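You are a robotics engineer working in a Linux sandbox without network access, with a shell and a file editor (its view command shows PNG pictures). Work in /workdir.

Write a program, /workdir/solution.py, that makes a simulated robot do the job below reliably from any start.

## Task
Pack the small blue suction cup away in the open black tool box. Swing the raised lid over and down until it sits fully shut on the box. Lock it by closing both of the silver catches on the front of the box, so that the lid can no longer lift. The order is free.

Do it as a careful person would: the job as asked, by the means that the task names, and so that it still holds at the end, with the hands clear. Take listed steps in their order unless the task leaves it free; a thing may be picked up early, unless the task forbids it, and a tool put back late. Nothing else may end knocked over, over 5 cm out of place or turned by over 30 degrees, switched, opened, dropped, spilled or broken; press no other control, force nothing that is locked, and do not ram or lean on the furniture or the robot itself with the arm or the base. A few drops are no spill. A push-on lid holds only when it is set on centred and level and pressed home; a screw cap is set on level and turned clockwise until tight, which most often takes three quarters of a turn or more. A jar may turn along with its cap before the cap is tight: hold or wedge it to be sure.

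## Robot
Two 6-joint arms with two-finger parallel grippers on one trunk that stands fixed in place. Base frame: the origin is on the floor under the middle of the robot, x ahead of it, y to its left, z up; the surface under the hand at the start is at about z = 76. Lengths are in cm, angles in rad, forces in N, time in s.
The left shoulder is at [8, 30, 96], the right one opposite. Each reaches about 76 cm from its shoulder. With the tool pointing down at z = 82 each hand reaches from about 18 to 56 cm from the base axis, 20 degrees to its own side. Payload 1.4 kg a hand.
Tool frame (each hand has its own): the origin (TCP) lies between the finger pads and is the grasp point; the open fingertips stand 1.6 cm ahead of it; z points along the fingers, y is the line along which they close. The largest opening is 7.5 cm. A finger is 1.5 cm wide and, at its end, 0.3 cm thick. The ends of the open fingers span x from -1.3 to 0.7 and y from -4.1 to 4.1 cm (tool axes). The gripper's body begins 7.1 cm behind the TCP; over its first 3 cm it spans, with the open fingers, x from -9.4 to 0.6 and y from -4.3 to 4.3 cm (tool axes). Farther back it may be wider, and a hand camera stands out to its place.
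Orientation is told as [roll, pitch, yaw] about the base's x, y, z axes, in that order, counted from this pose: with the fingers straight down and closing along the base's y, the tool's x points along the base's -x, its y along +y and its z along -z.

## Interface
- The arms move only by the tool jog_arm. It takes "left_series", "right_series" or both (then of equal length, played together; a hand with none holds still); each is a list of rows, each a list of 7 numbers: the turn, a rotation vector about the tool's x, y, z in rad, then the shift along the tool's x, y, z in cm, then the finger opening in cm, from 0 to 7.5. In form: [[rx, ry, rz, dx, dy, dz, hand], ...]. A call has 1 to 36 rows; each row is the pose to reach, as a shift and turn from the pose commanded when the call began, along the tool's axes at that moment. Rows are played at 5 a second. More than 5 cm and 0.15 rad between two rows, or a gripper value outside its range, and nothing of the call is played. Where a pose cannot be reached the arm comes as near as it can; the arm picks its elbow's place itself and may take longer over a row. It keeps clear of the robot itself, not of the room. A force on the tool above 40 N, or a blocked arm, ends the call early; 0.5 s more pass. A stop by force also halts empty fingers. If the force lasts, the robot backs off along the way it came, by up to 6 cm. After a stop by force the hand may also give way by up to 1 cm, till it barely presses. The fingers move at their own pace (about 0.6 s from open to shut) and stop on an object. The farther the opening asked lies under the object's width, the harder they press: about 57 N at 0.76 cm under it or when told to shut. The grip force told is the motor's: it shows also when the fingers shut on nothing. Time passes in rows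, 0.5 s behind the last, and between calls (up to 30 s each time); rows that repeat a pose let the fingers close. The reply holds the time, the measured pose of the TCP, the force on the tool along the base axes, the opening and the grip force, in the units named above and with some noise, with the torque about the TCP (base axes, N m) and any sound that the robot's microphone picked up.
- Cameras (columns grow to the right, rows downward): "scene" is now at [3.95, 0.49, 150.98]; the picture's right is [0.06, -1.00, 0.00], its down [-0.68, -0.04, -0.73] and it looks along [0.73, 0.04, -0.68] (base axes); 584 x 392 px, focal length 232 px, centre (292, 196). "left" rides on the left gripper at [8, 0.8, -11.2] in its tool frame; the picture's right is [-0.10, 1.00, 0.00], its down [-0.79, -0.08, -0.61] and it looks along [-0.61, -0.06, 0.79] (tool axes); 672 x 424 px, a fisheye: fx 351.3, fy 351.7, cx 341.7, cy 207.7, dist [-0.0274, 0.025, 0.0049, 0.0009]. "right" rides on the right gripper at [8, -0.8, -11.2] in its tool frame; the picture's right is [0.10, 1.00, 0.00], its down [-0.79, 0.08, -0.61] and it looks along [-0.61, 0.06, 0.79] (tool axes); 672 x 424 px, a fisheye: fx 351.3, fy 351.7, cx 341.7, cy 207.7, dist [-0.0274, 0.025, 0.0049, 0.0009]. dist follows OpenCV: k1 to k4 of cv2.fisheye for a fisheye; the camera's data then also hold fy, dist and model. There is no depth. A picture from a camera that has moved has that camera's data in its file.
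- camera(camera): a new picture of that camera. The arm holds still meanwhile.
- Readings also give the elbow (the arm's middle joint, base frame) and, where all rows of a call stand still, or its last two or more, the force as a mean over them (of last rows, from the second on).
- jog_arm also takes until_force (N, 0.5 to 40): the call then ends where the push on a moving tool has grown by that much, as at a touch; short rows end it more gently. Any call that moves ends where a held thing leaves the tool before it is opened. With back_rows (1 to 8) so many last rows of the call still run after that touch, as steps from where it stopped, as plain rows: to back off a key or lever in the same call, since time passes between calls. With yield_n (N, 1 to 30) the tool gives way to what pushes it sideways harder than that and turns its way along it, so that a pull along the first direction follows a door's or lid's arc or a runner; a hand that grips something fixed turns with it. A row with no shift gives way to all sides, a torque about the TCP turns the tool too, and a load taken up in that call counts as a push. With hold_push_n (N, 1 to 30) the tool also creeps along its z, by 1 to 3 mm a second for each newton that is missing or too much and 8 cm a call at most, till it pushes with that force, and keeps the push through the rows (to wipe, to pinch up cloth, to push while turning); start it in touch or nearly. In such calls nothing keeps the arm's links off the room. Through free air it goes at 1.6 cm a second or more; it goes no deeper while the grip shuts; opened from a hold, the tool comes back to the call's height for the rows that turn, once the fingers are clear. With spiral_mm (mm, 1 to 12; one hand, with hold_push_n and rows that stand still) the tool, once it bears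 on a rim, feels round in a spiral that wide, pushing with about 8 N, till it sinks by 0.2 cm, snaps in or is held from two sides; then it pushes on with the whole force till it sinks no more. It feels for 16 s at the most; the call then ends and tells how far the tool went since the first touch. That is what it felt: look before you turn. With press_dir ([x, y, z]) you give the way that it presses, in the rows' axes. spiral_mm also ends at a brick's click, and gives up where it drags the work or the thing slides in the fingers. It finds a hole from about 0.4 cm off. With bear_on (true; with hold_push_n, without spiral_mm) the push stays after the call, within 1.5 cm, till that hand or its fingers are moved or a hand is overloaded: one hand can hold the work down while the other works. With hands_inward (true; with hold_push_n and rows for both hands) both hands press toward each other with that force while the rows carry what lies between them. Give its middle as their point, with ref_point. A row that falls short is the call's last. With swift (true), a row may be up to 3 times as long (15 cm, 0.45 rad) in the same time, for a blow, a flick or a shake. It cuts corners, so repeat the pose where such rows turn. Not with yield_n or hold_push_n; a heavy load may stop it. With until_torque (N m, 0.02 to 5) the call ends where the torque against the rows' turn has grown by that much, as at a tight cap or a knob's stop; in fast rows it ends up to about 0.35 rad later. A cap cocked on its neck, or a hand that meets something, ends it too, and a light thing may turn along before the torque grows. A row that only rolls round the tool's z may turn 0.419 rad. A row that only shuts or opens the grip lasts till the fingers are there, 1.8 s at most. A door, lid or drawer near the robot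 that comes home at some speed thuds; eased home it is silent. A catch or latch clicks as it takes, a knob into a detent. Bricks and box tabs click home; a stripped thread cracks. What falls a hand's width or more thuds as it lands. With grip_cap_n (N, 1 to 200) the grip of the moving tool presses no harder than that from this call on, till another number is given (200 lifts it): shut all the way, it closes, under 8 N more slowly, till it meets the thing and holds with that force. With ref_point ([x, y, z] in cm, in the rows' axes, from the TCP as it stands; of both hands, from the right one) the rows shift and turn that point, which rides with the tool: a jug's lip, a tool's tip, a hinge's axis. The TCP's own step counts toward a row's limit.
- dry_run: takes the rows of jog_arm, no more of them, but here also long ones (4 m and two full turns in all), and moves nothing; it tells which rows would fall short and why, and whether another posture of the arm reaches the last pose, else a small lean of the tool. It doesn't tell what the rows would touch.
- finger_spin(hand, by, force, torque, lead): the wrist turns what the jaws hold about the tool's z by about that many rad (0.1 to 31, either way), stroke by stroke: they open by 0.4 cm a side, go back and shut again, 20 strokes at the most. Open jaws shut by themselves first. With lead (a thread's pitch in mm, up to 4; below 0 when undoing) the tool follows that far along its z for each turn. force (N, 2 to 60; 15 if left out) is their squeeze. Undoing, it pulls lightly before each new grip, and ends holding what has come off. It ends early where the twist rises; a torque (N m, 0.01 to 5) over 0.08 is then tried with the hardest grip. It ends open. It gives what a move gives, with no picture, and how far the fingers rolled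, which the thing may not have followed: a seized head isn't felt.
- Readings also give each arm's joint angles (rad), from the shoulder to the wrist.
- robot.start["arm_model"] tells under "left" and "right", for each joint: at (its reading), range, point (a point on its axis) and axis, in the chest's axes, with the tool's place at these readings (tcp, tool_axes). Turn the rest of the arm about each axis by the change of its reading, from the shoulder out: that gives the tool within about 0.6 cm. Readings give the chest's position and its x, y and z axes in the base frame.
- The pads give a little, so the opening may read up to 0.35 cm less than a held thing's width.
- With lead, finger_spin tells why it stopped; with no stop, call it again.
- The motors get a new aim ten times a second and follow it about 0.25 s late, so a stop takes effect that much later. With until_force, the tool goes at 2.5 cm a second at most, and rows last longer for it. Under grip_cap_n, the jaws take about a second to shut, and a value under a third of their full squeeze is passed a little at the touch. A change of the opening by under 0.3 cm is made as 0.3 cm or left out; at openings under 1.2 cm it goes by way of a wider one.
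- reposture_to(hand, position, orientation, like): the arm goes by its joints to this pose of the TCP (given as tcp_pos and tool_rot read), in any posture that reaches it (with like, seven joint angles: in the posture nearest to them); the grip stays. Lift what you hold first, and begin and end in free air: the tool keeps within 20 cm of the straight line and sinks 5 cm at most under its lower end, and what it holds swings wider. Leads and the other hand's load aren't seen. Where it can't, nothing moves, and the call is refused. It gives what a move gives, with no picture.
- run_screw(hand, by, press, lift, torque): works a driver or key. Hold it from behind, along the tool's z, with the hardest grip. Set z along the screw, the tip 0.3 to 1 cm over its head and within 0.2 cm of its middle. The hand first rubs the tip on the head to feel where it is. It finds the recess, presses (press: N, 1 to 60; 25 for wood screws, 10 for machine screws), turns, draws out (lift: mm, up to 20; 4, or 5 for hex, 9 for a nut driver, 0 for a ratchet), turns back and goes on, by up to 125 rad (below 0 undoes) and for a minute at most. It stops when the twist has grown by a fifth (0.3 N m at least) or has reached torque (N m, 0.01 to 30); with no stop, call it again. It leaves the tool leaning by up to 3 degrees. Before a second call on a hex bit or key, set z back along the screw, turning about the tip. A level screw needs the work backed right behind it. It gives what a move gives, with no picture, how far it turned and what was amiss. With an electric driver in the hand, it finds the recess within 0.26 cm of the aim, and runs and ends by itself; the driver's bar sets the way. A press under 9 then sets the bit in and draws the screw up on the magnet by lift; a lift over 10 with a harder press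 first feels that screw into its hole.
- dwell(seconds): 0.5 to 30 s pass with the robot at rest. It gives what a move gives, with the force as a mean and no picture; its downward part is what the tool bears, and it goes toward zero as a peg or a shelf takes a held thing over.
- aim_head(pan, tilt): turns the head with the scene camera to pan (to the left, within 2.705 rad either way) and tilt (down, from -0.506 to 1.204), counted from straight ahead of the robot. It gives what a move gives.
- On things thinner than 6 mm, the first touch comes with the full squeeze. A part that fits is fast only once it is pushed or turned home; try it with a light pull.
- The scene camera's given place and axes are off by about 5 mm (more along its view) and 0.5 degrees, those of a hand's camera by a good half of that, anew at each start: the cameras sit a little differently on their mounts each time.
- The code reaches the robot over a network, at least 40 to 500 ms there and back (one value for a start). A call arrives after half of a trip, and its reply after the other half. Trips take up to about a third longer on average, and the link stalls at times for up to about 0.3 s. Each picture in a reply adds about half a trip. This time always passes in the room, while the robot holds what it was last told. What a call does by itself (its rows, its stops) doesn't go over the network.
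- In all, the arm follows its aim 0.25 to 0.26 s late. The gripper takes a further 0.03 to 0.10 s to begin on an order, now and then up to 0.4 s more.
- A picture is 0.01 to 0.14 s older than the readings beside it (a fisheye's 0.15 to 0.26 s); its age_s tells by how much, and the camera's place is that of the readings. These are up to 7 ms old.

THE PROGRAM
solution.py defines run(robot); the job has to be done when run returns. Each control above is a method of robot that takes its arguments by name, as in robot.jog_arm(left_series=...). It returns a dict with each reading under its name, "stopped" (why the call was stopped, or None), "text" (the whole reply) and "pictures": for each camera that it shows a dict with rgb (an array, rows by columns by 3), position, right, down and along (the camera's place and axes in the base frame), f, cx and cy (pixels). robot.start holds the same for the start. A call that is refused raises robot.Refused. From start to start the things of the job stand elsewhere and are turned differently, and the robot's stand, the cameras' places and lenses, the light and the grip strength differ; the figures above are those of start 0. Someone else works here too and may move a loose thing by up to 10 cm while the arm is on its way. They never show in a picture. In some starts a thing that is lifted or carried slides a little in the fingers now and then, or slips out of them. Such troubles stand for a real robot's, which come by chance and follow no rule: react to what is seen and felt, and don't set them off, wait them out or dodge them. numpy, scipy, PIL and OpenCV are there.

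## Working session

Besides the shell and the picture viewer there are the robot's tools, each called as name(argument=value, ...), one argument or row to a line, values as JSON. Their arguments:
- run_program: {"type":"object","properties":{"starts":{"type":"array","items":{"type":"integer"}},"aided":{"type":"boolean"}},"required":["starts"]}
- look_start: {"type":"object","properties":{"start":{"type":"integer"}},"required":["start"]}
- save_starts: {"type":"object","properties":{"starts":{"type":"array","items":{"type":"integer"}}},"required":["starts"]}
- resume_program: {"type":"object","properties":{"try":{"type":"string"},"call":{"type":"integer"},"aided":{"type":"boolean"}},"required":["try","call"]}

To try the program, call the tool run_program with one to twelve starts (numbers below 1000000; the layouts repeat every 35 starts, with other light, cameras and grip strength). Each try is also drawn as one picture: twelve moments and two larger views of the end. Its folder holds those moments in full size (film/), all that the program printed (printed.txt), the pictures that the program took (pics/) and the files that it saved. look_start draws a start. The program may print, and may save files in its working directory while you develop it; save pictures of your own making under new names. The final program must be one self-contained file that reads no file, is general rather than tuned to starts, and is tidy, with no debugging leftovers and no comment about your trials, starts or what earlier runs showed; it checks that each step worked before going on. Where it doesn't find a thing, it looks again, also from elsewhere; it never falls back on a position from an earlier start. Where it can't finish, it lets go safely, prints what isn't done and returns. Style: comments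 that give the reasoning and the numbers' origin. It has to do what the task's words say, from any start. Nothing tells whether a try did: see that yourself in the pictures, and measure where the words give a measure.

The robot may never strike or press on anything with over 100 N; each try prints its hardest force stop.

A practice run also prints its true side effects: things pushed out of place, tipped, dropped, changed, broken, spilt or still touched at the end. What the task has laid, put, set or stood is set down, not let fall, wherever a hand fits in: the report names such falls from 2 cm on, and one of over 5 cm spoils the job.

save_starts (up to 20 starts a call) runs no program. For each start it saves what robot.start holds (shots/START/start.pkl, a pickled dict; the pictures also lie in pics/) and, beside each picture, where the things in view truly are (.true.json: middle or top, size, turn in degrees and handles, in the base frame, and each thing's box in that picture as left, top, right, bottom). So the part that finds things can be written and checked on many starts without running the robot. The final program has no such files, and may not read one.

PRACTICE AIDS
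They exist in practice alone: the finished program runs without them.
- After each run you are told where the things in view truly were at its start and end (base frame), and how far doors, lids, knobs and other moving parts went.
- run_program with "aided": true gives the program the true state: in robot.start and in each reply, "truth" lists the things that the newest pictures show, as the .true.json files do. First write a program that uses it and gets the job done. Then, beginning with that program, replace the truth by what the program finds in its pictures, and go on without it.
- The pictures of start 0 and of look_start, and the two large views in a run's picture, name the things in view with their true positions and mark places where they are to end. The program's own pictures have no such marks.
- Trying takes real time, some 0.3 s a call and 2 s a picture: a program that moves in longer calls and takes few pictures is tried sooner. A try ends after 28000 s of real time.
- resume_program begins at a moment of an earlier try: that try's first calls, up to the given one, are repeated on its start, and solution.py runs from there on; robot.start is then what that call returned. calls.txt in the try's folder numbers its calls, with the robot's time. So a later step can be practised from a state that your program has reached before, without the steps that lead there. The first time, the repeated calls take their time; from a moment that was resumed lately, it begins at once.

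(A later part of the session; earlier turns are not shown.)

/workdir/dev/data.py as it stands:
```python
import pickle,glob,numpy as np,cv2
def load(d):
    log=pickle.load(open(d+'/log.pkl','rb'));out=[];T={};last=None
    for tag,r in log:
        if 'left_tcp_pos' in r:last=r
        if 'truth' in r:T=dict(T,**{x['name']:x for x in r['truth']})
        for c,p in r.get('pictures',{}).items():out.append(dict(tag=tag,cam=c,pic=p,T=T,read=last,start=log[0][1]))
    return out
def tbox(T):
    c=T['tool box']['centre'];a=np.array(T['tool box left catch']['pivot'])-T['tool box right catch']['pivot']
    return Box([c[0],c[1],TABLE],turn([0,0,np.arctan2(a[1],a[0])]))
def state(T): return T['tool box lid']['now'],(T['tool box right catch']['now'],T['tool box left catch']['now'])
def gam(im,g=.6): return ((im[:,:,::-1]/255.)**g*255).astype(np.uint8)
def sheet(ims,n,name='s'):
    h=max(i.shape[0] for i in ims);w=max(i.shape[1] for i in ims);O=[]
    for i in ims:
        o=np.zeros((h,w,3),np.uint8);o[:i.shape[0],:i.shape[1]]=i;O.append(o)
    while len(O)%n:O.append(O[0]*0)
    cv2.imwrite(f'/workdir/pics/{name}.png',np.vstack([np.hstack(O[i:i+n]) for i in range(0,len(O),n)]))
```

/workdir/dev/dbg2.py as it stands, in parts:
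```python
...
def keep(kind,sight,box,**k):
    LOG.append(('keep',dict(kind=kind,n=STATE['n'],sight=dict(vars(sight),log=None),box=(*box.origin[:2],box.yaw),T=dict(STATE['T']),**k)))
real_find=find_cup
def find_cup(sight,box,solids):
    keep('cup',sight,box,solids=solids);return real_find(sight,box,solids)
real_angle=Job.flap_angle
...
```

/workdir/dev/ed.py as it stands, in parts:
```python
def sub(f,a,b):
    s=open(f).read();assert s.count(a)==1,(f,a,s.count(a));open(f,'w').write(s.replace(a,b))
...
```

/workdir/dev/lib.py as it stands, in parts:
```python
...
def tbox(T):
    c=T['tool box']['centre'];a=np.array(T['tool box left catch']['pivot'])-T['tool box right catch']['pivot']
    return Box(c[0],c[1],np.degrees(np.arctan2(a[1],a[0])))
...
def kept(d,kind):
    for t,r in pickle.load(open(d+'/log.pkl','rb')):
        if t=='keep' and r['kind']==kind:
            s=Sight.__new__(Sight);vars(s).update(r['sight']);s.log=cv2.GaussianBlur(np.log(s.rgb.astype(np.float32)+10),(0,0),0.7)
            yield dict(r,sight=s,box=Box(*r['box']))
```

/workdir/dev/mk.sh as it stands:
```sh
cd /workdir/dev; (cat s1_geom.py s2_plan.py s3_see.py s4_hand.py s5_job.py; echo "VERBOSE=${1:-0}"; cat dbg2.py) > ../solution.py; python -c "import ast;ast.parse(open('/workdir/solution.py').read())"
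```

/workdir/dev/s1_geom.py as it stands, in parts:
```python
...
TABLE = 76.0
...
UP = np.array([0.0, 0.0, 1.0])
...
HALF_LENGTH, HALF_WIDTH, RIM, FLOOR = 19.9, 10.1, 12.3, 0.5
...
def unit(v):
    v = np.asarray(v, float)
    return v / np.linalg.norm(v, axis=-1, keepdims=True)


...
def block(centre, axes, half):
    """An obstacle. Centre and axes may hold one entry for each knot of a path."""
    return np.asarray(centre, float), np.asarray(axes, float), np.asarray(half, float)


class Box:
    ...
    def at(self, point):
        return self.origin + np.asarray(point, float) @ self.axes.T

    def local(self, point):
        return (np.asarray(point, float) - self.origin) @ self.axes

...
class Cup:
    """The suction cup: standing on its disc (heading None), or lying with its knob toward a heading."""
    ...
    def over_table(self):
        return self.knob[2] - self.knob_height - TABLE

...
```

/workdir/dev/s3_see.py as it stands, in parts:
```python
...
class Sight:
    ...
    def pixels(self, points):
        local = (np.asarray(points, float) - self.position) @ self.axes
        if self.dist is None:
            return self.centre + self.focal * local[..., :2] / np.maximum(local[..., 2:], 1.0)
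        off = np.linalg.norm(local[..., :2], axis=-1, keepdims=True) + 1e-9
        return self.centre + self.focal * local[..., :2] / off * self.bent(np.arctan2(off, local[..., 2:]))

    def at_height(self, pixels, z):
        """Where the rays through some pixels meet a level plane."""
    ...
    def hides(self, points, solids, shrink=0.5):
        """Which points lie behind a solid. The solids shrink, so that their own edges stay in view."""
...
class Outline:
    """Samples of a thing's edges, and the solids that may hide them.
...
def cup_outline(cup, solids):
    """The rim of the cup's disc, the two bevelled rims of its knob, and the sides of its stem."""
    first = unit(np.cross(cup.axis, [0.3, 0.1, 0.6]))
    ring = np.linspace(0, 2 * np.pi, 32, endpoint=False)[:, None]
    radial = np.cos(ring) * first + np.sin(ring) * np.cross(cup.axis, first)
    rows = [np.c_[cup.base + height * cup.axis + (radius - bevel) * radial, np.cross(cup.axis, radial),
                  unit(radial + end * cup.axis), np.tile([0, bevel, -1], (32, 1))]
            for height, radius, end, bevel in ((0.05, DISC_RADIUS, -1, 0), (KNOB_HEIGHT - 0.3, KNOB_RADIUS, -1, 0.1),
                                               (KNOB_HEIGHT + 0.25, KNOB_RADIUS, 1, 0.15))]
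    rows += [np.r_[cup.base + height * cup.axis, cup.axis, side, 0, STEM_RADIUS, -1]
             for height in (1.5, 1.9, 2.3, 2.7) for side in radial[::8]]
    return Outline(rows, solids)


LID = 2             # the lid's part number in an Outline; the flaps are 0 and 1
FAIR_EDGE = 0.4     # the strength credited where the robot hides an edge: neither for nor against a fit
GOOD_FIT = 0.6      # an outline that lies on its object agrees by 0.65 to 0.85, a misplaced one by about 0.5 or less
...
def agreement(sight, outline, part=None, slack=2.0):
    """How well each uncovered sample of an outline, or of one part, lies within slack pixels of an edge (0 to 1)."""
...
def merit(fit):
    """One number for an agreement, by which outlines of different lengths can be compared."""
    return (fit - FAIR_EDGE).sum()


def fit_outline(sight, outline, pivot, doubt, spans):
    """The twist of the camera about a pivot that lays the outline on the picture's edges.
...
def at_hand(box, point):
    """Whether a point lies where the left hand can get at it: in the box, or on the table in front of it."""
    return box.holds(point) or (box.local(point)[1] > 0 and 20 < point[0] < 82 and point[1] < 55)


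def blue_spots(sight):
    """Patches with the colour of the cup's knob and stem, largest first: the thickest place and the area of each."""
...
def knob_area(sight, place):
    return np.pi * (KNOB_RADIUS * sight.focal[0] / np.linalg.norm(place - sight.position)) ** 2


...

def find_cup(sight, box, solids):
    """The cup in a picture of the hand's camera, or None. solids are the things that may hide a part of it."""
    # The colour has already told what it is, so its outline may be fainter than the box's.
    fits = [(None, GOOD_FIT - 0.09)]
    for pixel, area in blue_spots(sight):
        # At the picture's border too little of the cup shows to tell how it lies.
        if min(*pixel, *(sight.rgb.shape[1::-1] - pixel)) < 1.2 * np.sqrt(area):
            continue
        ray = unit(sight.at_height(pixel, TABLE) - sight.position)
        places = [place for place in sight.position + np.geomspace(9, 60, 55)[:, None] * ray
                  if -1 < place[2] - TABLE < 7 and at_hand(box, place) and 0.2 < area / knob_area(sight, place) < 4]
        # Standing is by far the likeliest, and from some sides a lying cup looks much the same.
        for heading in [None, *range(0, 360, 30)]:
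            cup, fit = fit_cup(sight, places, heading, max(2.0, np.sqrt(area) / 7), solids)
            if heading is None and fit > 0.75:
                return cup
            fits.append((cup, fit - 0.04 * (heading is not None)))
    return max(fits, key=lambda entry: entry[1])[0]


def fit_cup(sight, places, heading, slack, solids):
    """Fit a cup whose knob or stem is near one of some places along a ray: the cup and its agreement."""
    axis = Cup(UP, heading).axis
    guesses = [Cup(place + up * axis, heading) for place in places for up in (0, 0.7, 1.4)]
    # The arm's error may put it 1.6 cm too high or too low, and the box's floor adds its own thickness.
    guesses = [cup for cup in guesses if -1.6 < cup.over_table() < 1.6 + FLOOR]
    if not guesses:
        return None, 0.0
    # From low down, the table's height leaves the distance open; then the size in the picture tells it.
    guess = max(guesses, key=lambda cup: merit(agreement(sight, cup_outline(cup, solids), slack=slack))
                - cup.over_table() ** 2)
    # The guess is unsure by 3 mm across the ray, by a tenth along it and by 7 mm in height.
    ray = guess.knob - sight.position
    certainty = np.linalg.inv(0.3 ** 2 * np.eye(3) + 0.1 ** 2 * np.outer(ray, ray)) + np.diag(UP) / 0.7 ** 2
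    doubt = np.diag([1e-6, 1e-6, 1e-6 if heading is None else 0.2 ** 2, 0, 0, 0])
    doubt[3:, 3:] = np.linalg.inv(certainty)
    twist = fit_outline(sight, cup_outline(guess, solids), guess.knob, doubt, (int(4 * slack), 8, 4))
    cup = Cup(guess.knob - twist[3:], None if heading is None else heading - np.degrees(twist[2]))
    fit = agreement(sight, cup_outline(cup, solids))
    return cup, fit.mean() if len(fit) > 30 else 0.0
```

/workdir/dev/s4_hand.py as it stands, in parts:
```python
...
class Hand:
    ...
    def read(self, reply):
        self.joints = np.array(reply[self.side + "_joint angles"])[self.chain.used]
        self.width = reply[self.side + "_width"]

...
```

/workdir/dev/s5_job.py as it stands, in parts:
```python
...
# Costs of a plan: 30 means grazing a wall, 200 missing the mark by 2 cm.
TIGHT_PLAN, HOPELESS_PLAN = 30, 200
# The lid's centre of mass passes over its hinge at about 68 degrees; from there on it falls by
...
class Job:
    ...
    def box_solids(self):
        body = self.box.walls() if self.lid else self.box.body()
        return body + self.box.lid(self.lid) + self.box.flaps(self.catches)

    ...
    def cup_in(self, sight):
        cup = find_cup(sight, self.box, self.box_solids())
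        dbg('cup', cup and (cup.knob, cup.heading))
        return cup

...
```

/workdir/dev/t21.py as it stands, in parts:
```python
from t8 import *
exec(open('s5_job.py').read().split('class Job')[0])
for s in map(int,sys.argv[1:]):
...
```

```bash
cd /workdir/dev; cat show.py; cat t19.py; cat lib.py | head -50; ls ../runs/017_start17/pics | head -30
```

```text
import sys,pickle,cv2,numpy as np,glob
# usage: show.py run [indices or tags...] ; montage of the program's pictures
d=glob.glob('/workdir/runs/%03d_start%s'%(int(sys.argv[1].split('_')[0]),sys.argv[1].split('_')[1] if '_' in sys.argv[1] else '*'))[0]
log=pickle.load(open(d+'/log.pkl','rb'))
P=[(t,c,p) for t,r in log for c,p in r.get('pictures',{}).items()]
print(' '.join(f'{i}:{t}{c[0]}' for i,(t,c,p) in enumerate(P)))
sel=[int(a) for a in sys.argv[2:]] or range(len(P))
ims=[]
for i in sel:
    t,c,p=P[i];im=((p['rgb'][:,:,::-1]/255.)**0.7*255).astype(np.uint8)
    if c!='scene': im=im[::-1,::-1]
    o=np.zeros((424,672,3),np.uint8);o[:im.shape[0],:im.shape[1]]=im
    cv2.putText(o,f'{i} {t} {c}',(5,20),0,0.6,(0,255,255),2);ims.append(o)
n=2 if len(ims)<=6 else 3
while len(ims)%n: ims.append(ims[0]*0)
cv2.imwrite('/workdir/pics/s.png',np.vstack([np.hstack(ims[i:i+n]) for i in range(0,len(ims),n)]))
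from lib import *
import lib
f=lib.fit_cup;last=[]
def fc(*a):
    r=f(*a);last.append(r[1]);return r
lib.fit_cup=fc
ims=[]
for d in sorted(sum((glob.glob('/workdir/runs/'+a) for a in sys.argv[1:]),[])):
    for K in kept(d,'cup'):
        T=K['T'];s=K['sight'];tb=tbox(T);b=K['box'];C=T['suction cup']
        k=np.array(C['centre'])+[0,0,1.7*(C['tilt']<20)];k=b.at(tb.local(k));px=s.pixels(k)
        vis=(px>0).all() and (px<[672,424]).all() and not s.blind[int(px[1]),int(px[0])] and not s.hides(k[None],K['solids'])[0]
        last.clear();t=time.time();c=find_cup(s,b,K['solids'])
        mid=c and (c.knob-1.7*c.axis if C['tilt']>=20 else c.knob)
        print(d[-7:],K['n'],'vis' if vis else '   ',px.round(),np.array([last[0],max(last[1:],default=0)]) if last else '',(mid-k,c.heading and round(c.heading)) if c else '',round(np.linalg.norm(k-s.position)),'tilt',C['tilt'],'yaw',C['yaw'],round(time.time()-t,1))
        if C['tilt']>=20 and (c or vis):
            u,w=np.clip(px,0,[671,423]).astype(int);im=np.pad(gam(s.rgb,.7),((70,70),(70,70),(0,0)))[w:w+140,u:u+140];im=cv2.resize(im,None,fx=2,fy=2)
            if c:
              for q in cup_outline(c,K['solids']).seen(s)[1]:cv2.circle(im,tuple(np.rint((q-[u-70,w-70]+.5)*2-.5).astype(int)),1,(0,0,255),-1)
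            im=im[::-1,::-1].copy();cv2.putText(im,f"{d.split('start')[1]}:{K['n']}",(3,15),0,.5,(0,255,255),1);ims.append(im)
if ims:sheet(ims[:20],5)
for f in('s1_geom','s2_plan','s3_see','s4_hand'):exec(open(f+'.py').read())
import json,pickle,time,sys,types,glob
from data import load,gam,sheet,state
np.set_printoptions(suppress=True,linewidth=200,precision=2)
def tbox(T):
    c=T['tool box']['centre'];a=np.array(T['tool box left catch']['pivot'])-T['tool box right catch']['pivot']
    return Box(c[0],c[1],np.degrees(np.arctan2(a[1],a[0])))
def hand_at(D,side='left'):
    h=Hand(types.SimpleNamespace(start=D['start']),side);h.read(D['read']);h.opening=h.width;return h
def matched(D):
    b=tbox(D['T']);lid,cs=state(D['T']);v=Sight(D['pic']);h=hand_at(D);p=h.poses();tcp=p.tcp[0]
    v.cover_fingers(tcp,p.axes[0],h.width);o=box_outline(b,float(lid),cs)
    tw=fit_outline(v,o,tcp,np.diag([.045]*3+[.8]*3)**2,(45,20,10,6));m=v.moved(tw,tcp)
    return b,m,o,tw,v,h

def kept(d,kind):
    for t,r in pickle.load(open(d+'/log.pkl','rb')):
        if t=='keep' and r['kind']==kind:
            s=Sight.__new__(Sight);vars(s).update(r['sight']);s.log=cv2.GaussianBlur(np.log(s.rgb.astype(np.float32)+10),(0,0),0.7)
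            yield dict(r,sight=s,box=Box(*r['box']))
000_left.json
000_left.png
000_right.json
000_right.png
000_scene.json
000_scene.png
002_scene.json
002_scene.png
008_scene.json
008_scene.png
012_left.json
012_left.png
015_left.json
015_left.png
019_left.json
019_left.png
023_left.json
023_left.png
034_scene.json
034_scene.png
038_scene.json
038_scene.png
042_left.json
042_left.png
045_left.json
045_left.png
049_left.json
049_left.png
052_scene.json
052_scene.png
```

```bash
cd /workdir/dev; export OMP_NUM_THREADS=1; python show.py 17_17 10 11 | cut -c1-300; cp ../pics/s.png ../pics/a.png; python show.py 17_75 11 12 | cut -c1-300; python - <<'E'
import cv2,numpy as np
a=cv2.imread('/workdir/pics/a.png');b=cv2.imread('/workdir/pics/s.png');cv2.imwrite('/workdir/pics/a.png',np.vstack([a,b]))
E
python t19.py '017_start75' | cut -c1-150;python t19.py '017_start17' | head -9 | cut -c1-150
```

```text
0:starts 1:startr 2:startl 3:2s 4:6s 5:9l 6:12l 7:15l 8:18l 9:24s 10:27s 11:30l 12:33l 13:36l 14:39s 15:42l 16:45l 17:48l 18:51s 19:54l 20:57l 21:60l 22:63s 23:66l 24:69l 25:72l 26:75s 27:78l 28:81l 29:84l 30:87s 31:90l 32:93l 33:96l 34:99s 35:102l 36:105l
0:starts 1:startr 2:startl 3:2s 4:6s 5:9l 6:12l 7:15l 8:19l 9:25s 10:28s 11:31l 12:34l 13:37l 14:40l 15:43l 16:46l 17:49l 18:52l 19:55l
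start75 9     [ 364. -137.]   22 tilt 0 yaw 174.0 0.0
start75 12 vis [343. 116.] [0.84 0.  ] (array([-0.18,  0.51,  0.43]), None) 31 tilt 0 yaw 174.0 0.1
start75 15 vis [350. 116.] [0.83 0.  ] (array([-0.13,  0.24,  0.36]), None) 23 tilt 0 yaw 174.0 0.1
start75 19 vis [346. 155.] [0.78 0.  ] (array([-0.01, -0.07,  0.12]), None) 17 tilt 0 yaw 174.0 0.1
start75 31     [325. 118.]   46 tilt 102 yaw -121.0 0.0
start75 34 vis [354.  97.] [0.36 0.51]  32 tilt 102 yaw -121.0 0.7
start75 37     [231. 197.]   49 tilt 102 yaw -121.0 0.0
start75 40 vis [363.  99.] [0.28 0.42]  35 tilt 102 yaw -121.0 0.7
start75 43     [430. 185.] [0. 0.]  41 tilt 102 yaw -121.0 0.7
start75 46     [453. 146.] [0.49 0.  ]  48 tilt 102 yaw -121.0 0.0
start75 49     [247. 132.] [0. 0.]  41 tilt 102 yaw -121.0 0.1
start75 52     [ 62. 157.] [0. 0.]  48 tilt 102 yaw -121.0 0.0
start75 55     [537. 178.]   51 tilt 102 yaw -121.0 0.0
start17 9     [ 286. -111.]   22 tilt 0 yaw 147.0 0.0
start17 12 vis [345. 116.] [0.84 0.  ] (array([-0.17,  0.32,  0.09]), None) 30 tilt 0 yaw 147.0 0.1
start17 15 vis [350. 117.] [0.82 0.  ] (array([-0.26, -0.29,  0.08]), None) 23 tilt 0 yaw 147.0 0.1
start17 18 vis [340. 157.] [0.77 0.  ] (array([-0.16, -0.34, -0.04]), None) 17 tilt 0 yaw 147.0 0.2
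start17 30     [366. -58.] [0. 0.]  26 tilt 102 yaw 177.0 0.0
start17 33 vis [363. 106.] [0.33 0.83] (array([-0.05,  0.5 , -0.05]), 258) 33 tilt 102 yaw 177.0 0.8
start17 36 vis [337.  96.] [0. 0.]  22 tilt 102 yaw 177.0 0.0
start17 42     [367. -55.]   26 tilt 102 yaw 177.0 0.0
start17 45 vis [372.  99.] [0.31 0.81] (array([-0.2 ,  0.81,  0.15]), 258) 32 tilt 102 yaw 177.0 0.8
```

View /workdir/pics/a.png

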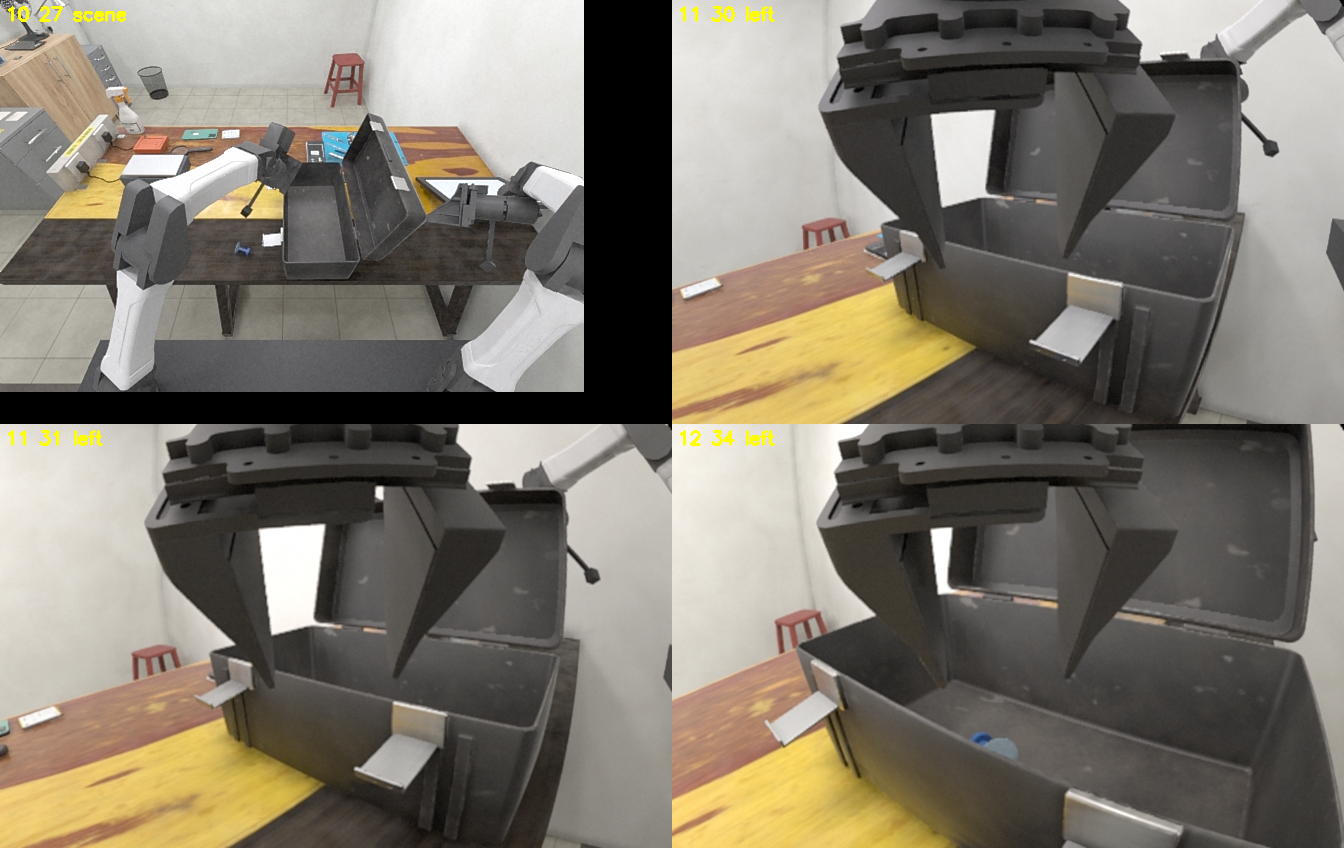

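```bash
cd /workdir/dev; export OMP_NUM_THREADS=1; python show.py 17_17 12 13 >/dev/null; cp ../pics/s.png ../pics/a.png; python show.py 17_75 14 10 >/dev/null; python - <<'E'
import cv2,numpy as np
a=cv2.imread('/workdir/pics/a.png');b=cv2.imread('/workdir/pics/s.png');cv2.imwrite('/workdir/pics/a.png',np.vstack([a,b]))
E
```

```text
(no output)
```

View /workdir/pics/a.png

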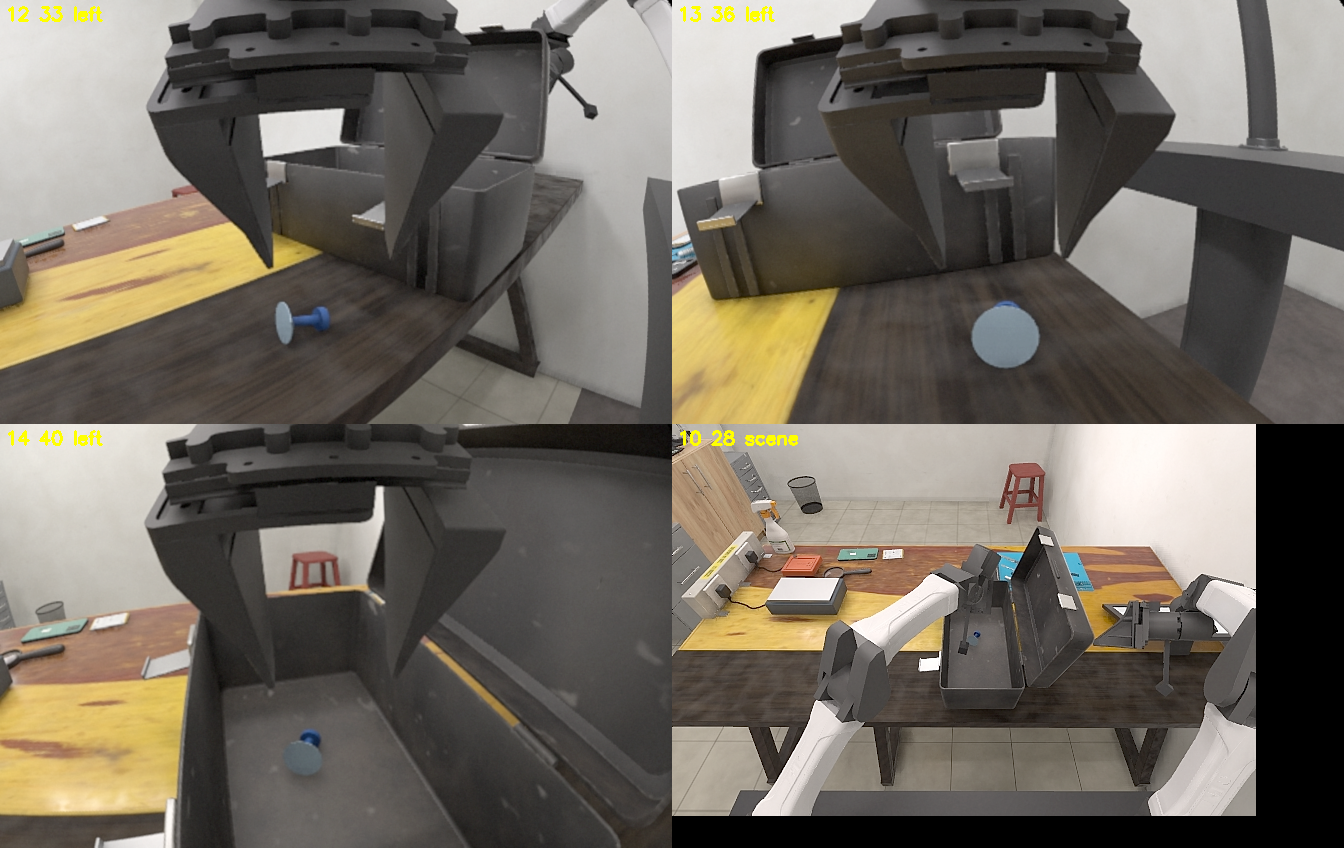

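```bash
cd /workdir/dev; export OMP_NUM_THREADS=1; cat > t22.py <<'E'
from lib import *
for d in sorted(sum((glob.glob('/workdir/runs/'+a) for a in sys.argv[1:]),[])):
    for K in list(kept(d,'cup'))[:14]:
        T=K['T'];s=K['sight'];tb=tbox(T);b=K['box'];C=T['suction cup']
        k=b.at(tb.local(np.array(C['centre'])));px=s.pixels(k)
        vis=(px>0).all() and (px<[672,424]).all() and not s.blind[int(px[1]),int(px[0])] and not s.hides(k[None],K['solids'])[0]
        if not vis or C['tilt']<20:continue
        blue = s.log[..., 2] - s.log[..., 0];green = s.log[..., 1] - (s.log[..., 2] + s.log[..., 0]) / 2
        grey = (np.abs(blue) < 0.35) & (np.abs(green) < 0.15) & (s.rgb.max(2) < 245)
        blue, green = blue - np.median(blue[grey]), green - np.median(green[grey])
        u,w=px.astype(int);R=int(3*351/np.linalg.norm(k-s.position));B=blue[max(0,w-R):w+R,max(0,u-R):u+R]
        print(d[-7:],K['n'],px.round(),round(knob_area(s,k)),[(p.round(),a) for p,a in blue_spots(s)][:3],np.histogram(B,np.arange(0.1,1.01,.1))[0])
E
python t22.py '016_*' '017_*' | cut -c1-220
```

```text
start66 33 [362. 103.] 398 [(array([358.,  86.]), np.int64(523))] [122 332 317  43  51 118 124  78  45]
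start66 36 [340. 106.] 763 [(array([337.,  88.]), np.int64(1027))] [ 174  287 1045   68   68  180  183  124  125]
start66 39 [344. 126.] 968 [(array([341., 110.]), np.int64(1143))] [ 174  308 1346  102  119  219  152  131  114]
start66 51 [360. 107.] 413 [(array([354.,  88.]), np.int64(549))] [121 304 359  55  45 130 127  79  47]
start66 54 [344. 103.] 731 [(array([340.,  84.]), np.int64(909))] [171 336 982  83  84 214 150 111 104]
start66 57 [344. 129.] 956 [(array([338., 110.]), np.int64(1203))] [ 183  338 1348   84  133  218  155  142  131]
start66 69 [360. 103.] 412 [(array([353.,  85.]), np.int64(545))] [125 332 340  40  46 108 138  71  60]
start70 35 [345. 110.] 399 [(array([353.,  96.]), np.int64(468))] [116 450 186  53  78  78  56  69  94]
start70 38 [339. 120.] 753 [(array([339., 106.]), np.int64(989))] [119 407 772  83  73 117 194 128 177]
start70 42 [346. 166.] 1319 [(array([342., 151.]), np.int64(1763))] [ 265  305 1956  187  111  182  268  313  169]
start70 51 [351. 104.] 403 [(array([360.,  91.]), np.int64(500))] [121 467 171  52  78  91  60  93 104]
start70 54 [334. 119.] 771 [(array([339., 106.]), np.int64(1041))] [138 469 774  76  63 116 198 160 165]
start70 63 [353. 104.] 398 [(array([361.,  92.]), np.int64(483))] [126 368 258  64  75  79  65  93 120]
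start70 66 [351. 128.] 752 [(array([341., 109.]), np.int64(1053))] [155 471 772 119  71 113 182 191 169]
start73 43 [410.  96.] 355 [(array([394.,  98.]), np.int64(362))] [150 225  48  50  41  43  63  84 115]
start75 38 [348. 102.] 446 [(array([361., 106.]), np.int64(401))] [186 848  58  31  28  33  30  96  80]
start17 33 [363. 106.] 444 [(array([351., 105.]), np.int64(506))] [105 553  32  45  43  36  52  65 123]
start17 36 [337.  96.] 949 [(array([336., 120.]), np.int64(106))] [ 220 3180   57   34   16   27   25   16   13]
start17 45 [372.  99.] 455 [(array([361.,  97.]), np.int64(500))] [102 501  44  52  46  51  80  76  72]
start17 48 [345. 102.] 897 [(array([342., 126.]), np.int64(100))] [ 219 2997   60   19   20   23   23   16    8]
start17 57 [371. 101.] 453 [(array([359., 100.]), np.int64(514))] [123 503  45  42  38  46  55  88 161]
start17 60 [337. 101.] 915 [(array([335., 124.]), np.int64(110))] [ 208 3054   54   30   19   26   26   19   13]
start21 44 [419.  87.] 414 [(array([436.,  84.]), np.int64(378))] [267 303  68  63  66  72  69  69  78]
start73 43 [382.  42.] 552 [(array([379.,  52.]), np.int64(436))] [ 209 1237   55   31   24   26   24   33   78]
start75 34 [354.  97.] 444 [(array([362., 109.]), np.int64(151))] [136 395  35  21  20  19  15  22  16]
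start75 40 [363.  99.] 374 [(array([361., 111.]), np.int64(198))] [165 930  43  23  22  18  19  17  22]
```

```bash
cd /workdir/dev; export OMP_NUM_THREADS=1; mkdir -p v017; cp s?_*.py dbg2.py v017/; cat ed.py; python - <<'E'
from ed import *
sub('s3_see.py','''             for height in (1.5, 1.9, 2.3, 2.7) for side in radial[::8]]
    return Outline(rows, solids)
''','''             for height in (1.5, 1.9, 2.3, 2.7) for side in radial[::8]]
    # When the cup lies, its disc may hide the rest. Four crossed plates fill it; solids shrink by 0.5 cm.
    disc = [block(cup.base, np.c_[radial[k], radial[k + 8], cup.axis], [2.25, 1.2, 0]) for k in (0, 4, 8, 12)]
    return Outline(rows, solids if cup.heading is None else solids + disc)
''')
E
python t19.py '016_start7[35]' '017_start75' '017_start21' '017_start73' | grep 'vis.*tilt 10' | cut -c1-150
```

```text
def sub(f,a,b):
    s=open(f).read();assert s.count(a)==1,(f,a,s.count(a));open(f,'w').write(s.replace(a,b))
def between(f,a,b,new):
    s=open(f).read();i=s.index(a);j=s.index(b,i);open(f,'w').write(s[:i]+new+s[j:])
start73 43 vis [410.  96.] [0.26 0.7 ] (array([ 0.88, -0.33, -0.78]), 254) 36 tilt 102 yaw 37.0 0.7
start75 38 vis [348. 102.] [0.37 0.74] (array([ 0.01, -0.06,  0.14]), -1) 32 tilt 102 yaw 96.0 0.8
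start21 44 vis [419.  87.] [0.41 0.69] (array([-0.34,  3.32,  0.03]), 283) 34 tilt 102 yaw 127.0 0.7
start73 43 vis [382.  42.] [0.43 0.66] (array([ 0.37,  0.14, -0.47]), 333) 29 tilt 102 yaw -95.0 0.8
start75 34 vis [354.  97.] [0.36 0.32]  32 tilt 102 yaw -121.0 0.6
start75 40 vis [363.  99.] [0.28 0.52]  35 tilt 102 yaw -121.0 0.7
```

View /workdir/pics/s.png

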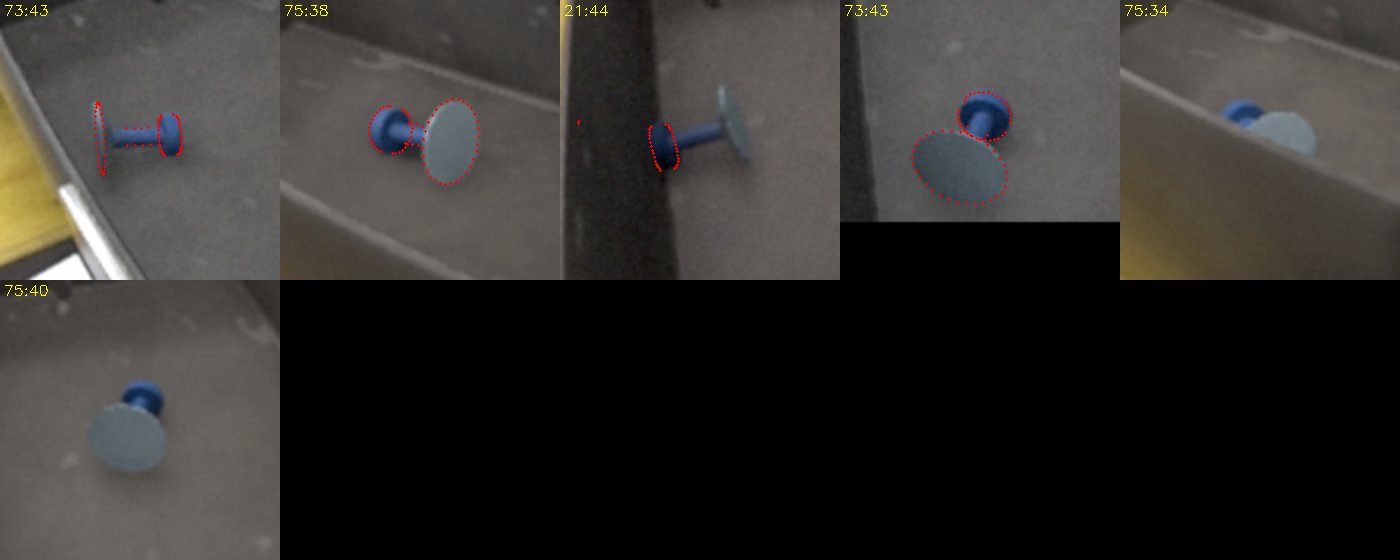

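```bash
cd /workdir/dev; export OMP_NUM_THREADS=1; cat > t23.py <<'E'
from lib import *
import lib
gain=float(sys.argv[1])
f=lib.fit_cup;last=[]
def fc(*a):
    r=f(*a);last.append(r[1]);return r
lib.fit_cup=fc
R=[]
for d in sorted(sum((glob.glob('/workdir/runs/'+a) for a in sys.argv[2:]),[])):
    for K in list(kept(d,'cup'))[:12]:
        T=K['T'];s=K['sight'];tb=tbox(T);b=K['box'];C=T['suction cup']
        s.log=s.log+gain*(s.log-s.log.mean(2,keepdims=True))
        lying=C['tilt']>=20
        k=np.array(C['centre'])+[0,0,1.7*(not lying)];k=b.at(tb.local(k));px=s.pixels(k)
        vis=(px>0).all() and (px<[672,424]).all() and not s.blind[int(px[1]),int(px[0])] and not s.hides(k[None],K['solids'])[0]
        bs=lib.blue_spots
        s0=copy.copy(s);s0.log=cv2.GaussianBlur(np.log(s.rgb.astype(np.float32)+10),(0,0),0.7)
        lib.blue_spots=lambda _:bs(s0)
        last.clear();c=find_cup(s,b,K['solids']);lib.blue_spots=bs
        err=c and (c.knob-1.7*c.axis if lying else c.knob)-k
        R.append((d[-11:],K['n'],vis,lying,c and c.heading is not None,err,max(last,default=0),np.linalg.norm(k-s.position)))
for lying in(False,True):
    V=[r for r in R if r[2] and r[3]==lying];ok=[r for r in V if r[5] is not None]
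    e=np.array([np.linalg.norm(r[5]) for r in ok]);near=[np.linalg.norm(r[5][:2]) for r in ok if r[7]<20]
    print('lying' if lying else 'standing',len(V),'found',len(ok),'wrong pose',sum(r[4]!=lying for r in ok),'err med/90/max',np.percentile(e,[50,90,100]),'near',np.percentile(near or [0],[50,90,100]),'fit',np.percentile([r[6] for r in ok],[0,10,50]))
    print('  missed',[(r[0],r[1],round(r[6],2)) for r in V if r[5] is None])
    print('  bad',[(r[0],r[1],r[5].round(1)) for r in ok if np.linalg.norm(r[5])>1.6])
print('not visible but found',[(r[0],r[1],r[5].round(1),round(r[6],2)) for r in R if not r[2] and r[5] is not None])
E
python - <<'E'
from ed import *
sub('s3_see.py','''    return cup, fit.mean() if len(fit) > 30 else 0.0
''','''    # A cup in full view has over 60 samples. What is missing from these counts neither for nor against it.
    return cup, FAIR_EDGE + merit(fit) / max(len(fit), 60)
''')
E
(python t23.py 0 '01[2-7]_*' > a.txt 2>&1 &) ; python t23.py 1 '01[2-7]_*' > b.txt 2>&1; sleep 15; cat a.txt b.txt
```

```text
standing 162 found 153 wrong pose 0 err med/90/max [0.37 0.93 1.93] near [0.24 1.01 1.82] fit [0.73 0.78 0.83]
  missed [('013_start38', 9, 0), ('013_start38', 24, 0), ('013_start50', 9, 0.0), ('014_start58', 9, 0), ('014_start63', 9, 0), ('016_start67', 9, 0), ('016_start70', 9, 0), ('016_start73', 9, 0), ('017_start73', 9, 0)]
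  bad [('013_start50', 32, array([ 1.1, -0.2,  1.3])), ('014_start51', 34, array([0.5, 0.1, 1.7])), ('014_start53', 29, array([1.3, 0.7, 0.6])), ('014_start61', 34, array([1.7, 0.7, 0.6])), ('016_start67', 56, array([0.8, 1.2, 1.2]))]
lying 22 found 18 wrong pose 0 err med/90/max [0.58 0.85 1.22] near [0.16 0.16 0.16] fit [0.61 0.64 0.73]
  missed [('017_start17', 36, 0.0), ('017_start17', 48, 0.0), ('017_start75', 34, np.float64(0.51)), ('017_start75', 40, np.float64(0.51))]
  bad []
not visible but found [('017_start75', 49, array([22.8,  3.1,  2.1]), np.float64(0.52))]
standing 162 found 153 wrong pose 0 err med/90/max [0.42 1.   1.9 ] near [0.28 1.   1.78] fit [0.74 0.81 0.87]
  missed [('013_start38', 9, 0), ('013_start38', 24, 0), ('013_start50', 9, 0.0), ('014_start58', 9, 0), ('014_start63', 9, 0), ('016_start67', 9, 0), ('016_start70', 9, 0), ('016_start73', 9, 0), ('017_start73', 9, 0)]
  bad [('013_start50', 32, array([ 1.1, -0.2,  1.3])), ('014_start51', 34, array([0.6, 0.1, 1.6])), ('014_start53', 29, array([1.3, 0.7, 0.6])), ('014_start61', 34, array([1.7, 0.7, 0.7])), ('016_start67', 56, array([0.7, 1.2, 1.3]))]
lying 22 found 19 wrong pose 0 err med/90/max [0.54 0.86 1.38] near [0.12 0.12 0.12] fit [0.6  0.68 0.79]
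  missed [('017_start17', 36, 0.0), ('017_start17', 48, 0.0), ('017_start75', 34, np.float64(0.53))]
  bad []
not visible but found [('017_start75', 49, array([23. ,  2.8,  2.1]), np.float64(0.53))]
```

```bash
cd /workdir/dev; export OMP_NUM_THREADS=1; python - <<'E'
from ed import *
s=open('s3_see.py').read();i=s.index('def find_cup(')
s=s[:i]+'''def find_cup(sight, box, solids, expected=None):
    """The cup in a picture of the hand's camera, or None. solids are the things that may hide a part of it."""
    # Its pale disc differs from a grey floor in hue alone, so colours are doubled for the fit.
    vivid = copy.copy(sight)
    vivid.log = 2 * sight.log - sight.log.mean(2, keepdims=True)
    # The colour has already told what it is, so its outline may be fainter than the box's.
    fits = [(None, GOOD_FIT - 0.05)]
    if expected and expected.heading is not None:
        # Lying with its disc toward the camera, it shows no blue. It is sought within an error of 7 mm.
        fits.append(refine_cup(vivid, expected, 0.7 ** 2 * np.eye(3), 30, solids))
    for pixel, area in blue_spots(sight):
        # At the picture's border too little of the cup shows to tell how it lies.
        if min(*pixel, *(sight.rgb.shape[1::-1] - pixel)) < 1.2 * np.sqrt(area):
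            continue
        ray = unit(sight.at_height(pixel, TABLE) - sight.position)
        places = [place for place in sight.position + np.geomspace(9, 60, 55)[:, None] * ray
                  if -1 < place[2] - TABLE < 7 and at_hand(box, place) and 0.2 < area / knob_area(sight, place) < 4]
        for heading in [None, *range(0, 360, 30)]:
            cup, fit = fit_cup(vivid, places, heading, max(2.0, np.sqrt(area) / 7), solids)
            if heading is None and fit > 0.75:
                return cup
            fits.append((cup, fit))
    return max(fits, key=lambda entry: entry[1])[0]


def fit_cup(sight, places, heading, slack, solids):
    """Fit a cup whose knob or stem is near one of some places along a ray: the cup and its agreement."""
    axis = Cup(UP, heading).axis
    guesses = [Cup(place + up * axis, heading) for place in places for up in (0, 0.7, 1.4)]
    # The arm's error may put it 1.6 cm too high or too low, and the box's floor adds its own thickness.
    guesses = [cup for cup in guesses if -1.6 < cup.over_table() < 1.6 + FLOOR]
    if not guesses:
        return None, 0.0
    # From low down, the table's height leaves the distance open; then the size in the picture tells it.
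    guess = max(guesses, key=lambda cup: merit(agreement(sight, cup_outline(cup, solids), slack=slack))
                - cup.over_table() ** 2)
    # The guess is unsure by 3 mm across the ray, by a tenth along it and by 7 mm in height.
    ray = guess.knob - sight.position
    certainty = np.linalg.inv(0.3 ** 2 * np.eye(3) + 0.1 ** 2 * np.outer(ray, ray)) + np.diag(UP) / 0.7 ** 2
    return refine_cup(sight, guess, np.linalg.inv(certainty), int(4 * slack), solids)


def refine_cup(sight, guess, spread, span, solids):
    """Fit a cup to the edges within span pixels of a guess, whose place has the covariance spread."""
    lying = guess.heading is not None
    doubt = np.diag([1e-6, 1e-6, 0.2 ** 2 if lying else 1e-6, 0, 0, 0])
    doubt[3:, 3:] = spread
    twist = fit_outline(sight, cup_outline(guess, solids), guess.knob, doubt, (span, 8, 4))
    cup = Cup(guess.knob - twist[3:], guess.heading - np.degrees(twist[2]) if lying else None)
    fit = agreement(sight, cup_outline(cup, solids))
    # A cup in full view has over 60 samples; what is missing from these counts neither for nor against it.
    # Standing is by far the likeliest, and from some sides a lying cup looks much the same.
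    return cup, FAIR_EDGE + merit(fit) / max(len(fit), 60) - 0.04 * lying
'''
open('s3_see.py','w').write(s)
sub('s5_job.py','find_cup(sight, self.box, self.box_solids())','find_cup(sight, self.box, self.box_solids(), self.cup)')
sub('dbg2.py','''def find_cup(sight,box,solids):
    keep('cup',sight,box,solids=solids);return real_find(sight,box,solids)''','''def find_cup(sight,box,solids,e=None):
    keep('cup',sight,box,solids=solids);return real_find(sight,box,solids,e)''')
E
cat > t24.py <<'E'
from lib import *
for d in ['017_start17','016_start66','016_start70']:
  e=None
  for K in list(kept('/workdir/runs/'+d,'cup'))[:12]:
    T=K['T'];s=K['sight'];tb=tbox(T);b=K['box'];C=T['suction cup']
    if C['tilt']<20:continue
    k=b.at(tb.local(np.array(C['centre'])))
    c=find_cup(s,b,K['solids'],e)
    v=copy.copy(s);v.log=2*s.log-s.log.mean(2,keepdims=True)
    tr=e and refine_cup(v,e,.49*np.eye(3),30,K['solids'])
    off=e and [round(refine_cup(v,Cup(e.knob+o,e.heading),.49*np.eye(3),30,K['solids'])[1],2) for o in([5,0,0],[-5,0,0],[0,6,0],[0,-6,0])]
    print(d,K['n'],c and (c.knob-1.7*c.axis-k,round(c.heading)),tr and (tr[0].knob-1.7*tr[0].axis-k,round(tr[1],2)),off and np.array(off))
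    e=c or e
E
python t24.py
```

```text
017_start17 30 None None None
017_start17 33 (array([-0.08,  0.52, -0.05]), 258) None None
017_start17 36 (array([0.11, 0.35, 0.3 ]), 255) (array([0.11, 0.35, 0.3 ]), np.float64(0.75)) [0.12 0.16 0.22 0.32]
017_start17 42 None (array([0.11, 0.35, 0.3 ]), np.float64(0.36)) [0.36 0.36 0.36 0.27]
017_start17 45 (array([-0.07,  0.66,  0.01]), 258) (array([-0.07,  0.66,  0.01]), np.float64(0.86)) [0.16 0.23 0.34 0.21]
017_start17 48 (array([0.05, 0.29, 0.3 ]), 255) (array([0.05, 0.29, 0.3 ]), np.float64(0.74)) [0.14 0.16 0.23 0.28]
017_start17 54 None (array([0.05, 0.29, 0.3 ]), np.float64(0.36)) [0.36 0.36 0.36 0.31]
017_start17 57 (array([-0.15,  0.63,  0.06]), 257) (array([-0.15,  0.63,  0.06]), np.float64(0.86)) [0.18 0.22 0.31 0.2 ]
016_start66 30 None None None
016_start66 33 (array([-0.66,  0.28, -0.02]), 169) None None
016_start66 36 (array([-0.33,  0.13,  0.28]), 169) (array([-0.26,  0.1 ,  0.26]), np.float64(0.73)) [0.28 0.33 0.1  0.18]
016_start66 39 (array([-0.02, -0.01,  0.31]), 169) (array([-0.02, -0.01,  0.31]), np.float64(0.77)) [0.27 0.31 0.07 0.1 ]
016_start66 48 None (array([-0.02, -0.01,  0.31]), np.float64(0.36)) [0.36 0.36 0.36 0.36]
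016_start66 51 (array([-0.58,  0.23,  0.1 ]), 168) (array([-0.58,  0.23,  0.1 ]), np.float64(0.77)) [0.29 0.38 0.12 0.08]
016_start66 54 (array([-0.54,  0.12,  0.38]), 169) (array([-0.54,  0.12,  0.38]), np.float64(0.73)) [0.34 0.33 0.13 0.18]
016_start66 57 (array([-0.3 , -0.06,  0.19]), 169) (array([-0.3 , -0.06,  0.19]), np.float64(0.75)) [0.31 0.3  0.04 0.13]
016_start70 32 None None None
016_start70 35 (array([-0.37,  0.17,  0.2 ]), 133) None None
016_start70 38 (array([0.22, 0.03, 0.46]), 132) (array([0.22, 0.03, 0.46]), np.float64(0.78)) [0.27 0.13 0.15 0.21]
016_start70 42 (array([-0.11,  0.04,  0.42]), 132) (array([-0.11,  0.04,  0.42]), np.float64(0.71)) [0.35 0.18 0.1  0.37]
016_start70 48 None (array([-0.11,  0.04,  0.42]), np.float64(0.36)) [0.36 0.36 0.36 0.36]
016_start70 51 (array([-0.39,  0.28,  0.26]), 133) (array([-0.39,  0.28,  0.26]), np.float64(0.76)) [0.3  0.26 0.16 0.17]
016_start70 54 (array([0.33, 0.21, 0.38]), 132) (array([0.33, 0.21, 0.38]), np.float64(0.77)) [0.25 0.15 0.1  0.19]
016_start70 60 None (array([0.33, 0.21, 0.38]), np.float64(0.36)) [0.36 0.36 0.36 0.36]
```

```bash
cd /workdir/dev; sed -i 's/TIGHT_PLAN, HOPELESS_PLAN = 30, 200/TIGHT_PLAN, HOPELESS_PLAN = 100, 200/' s5_job.py; sh mk.sh 3
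```

```text
(no output)
```

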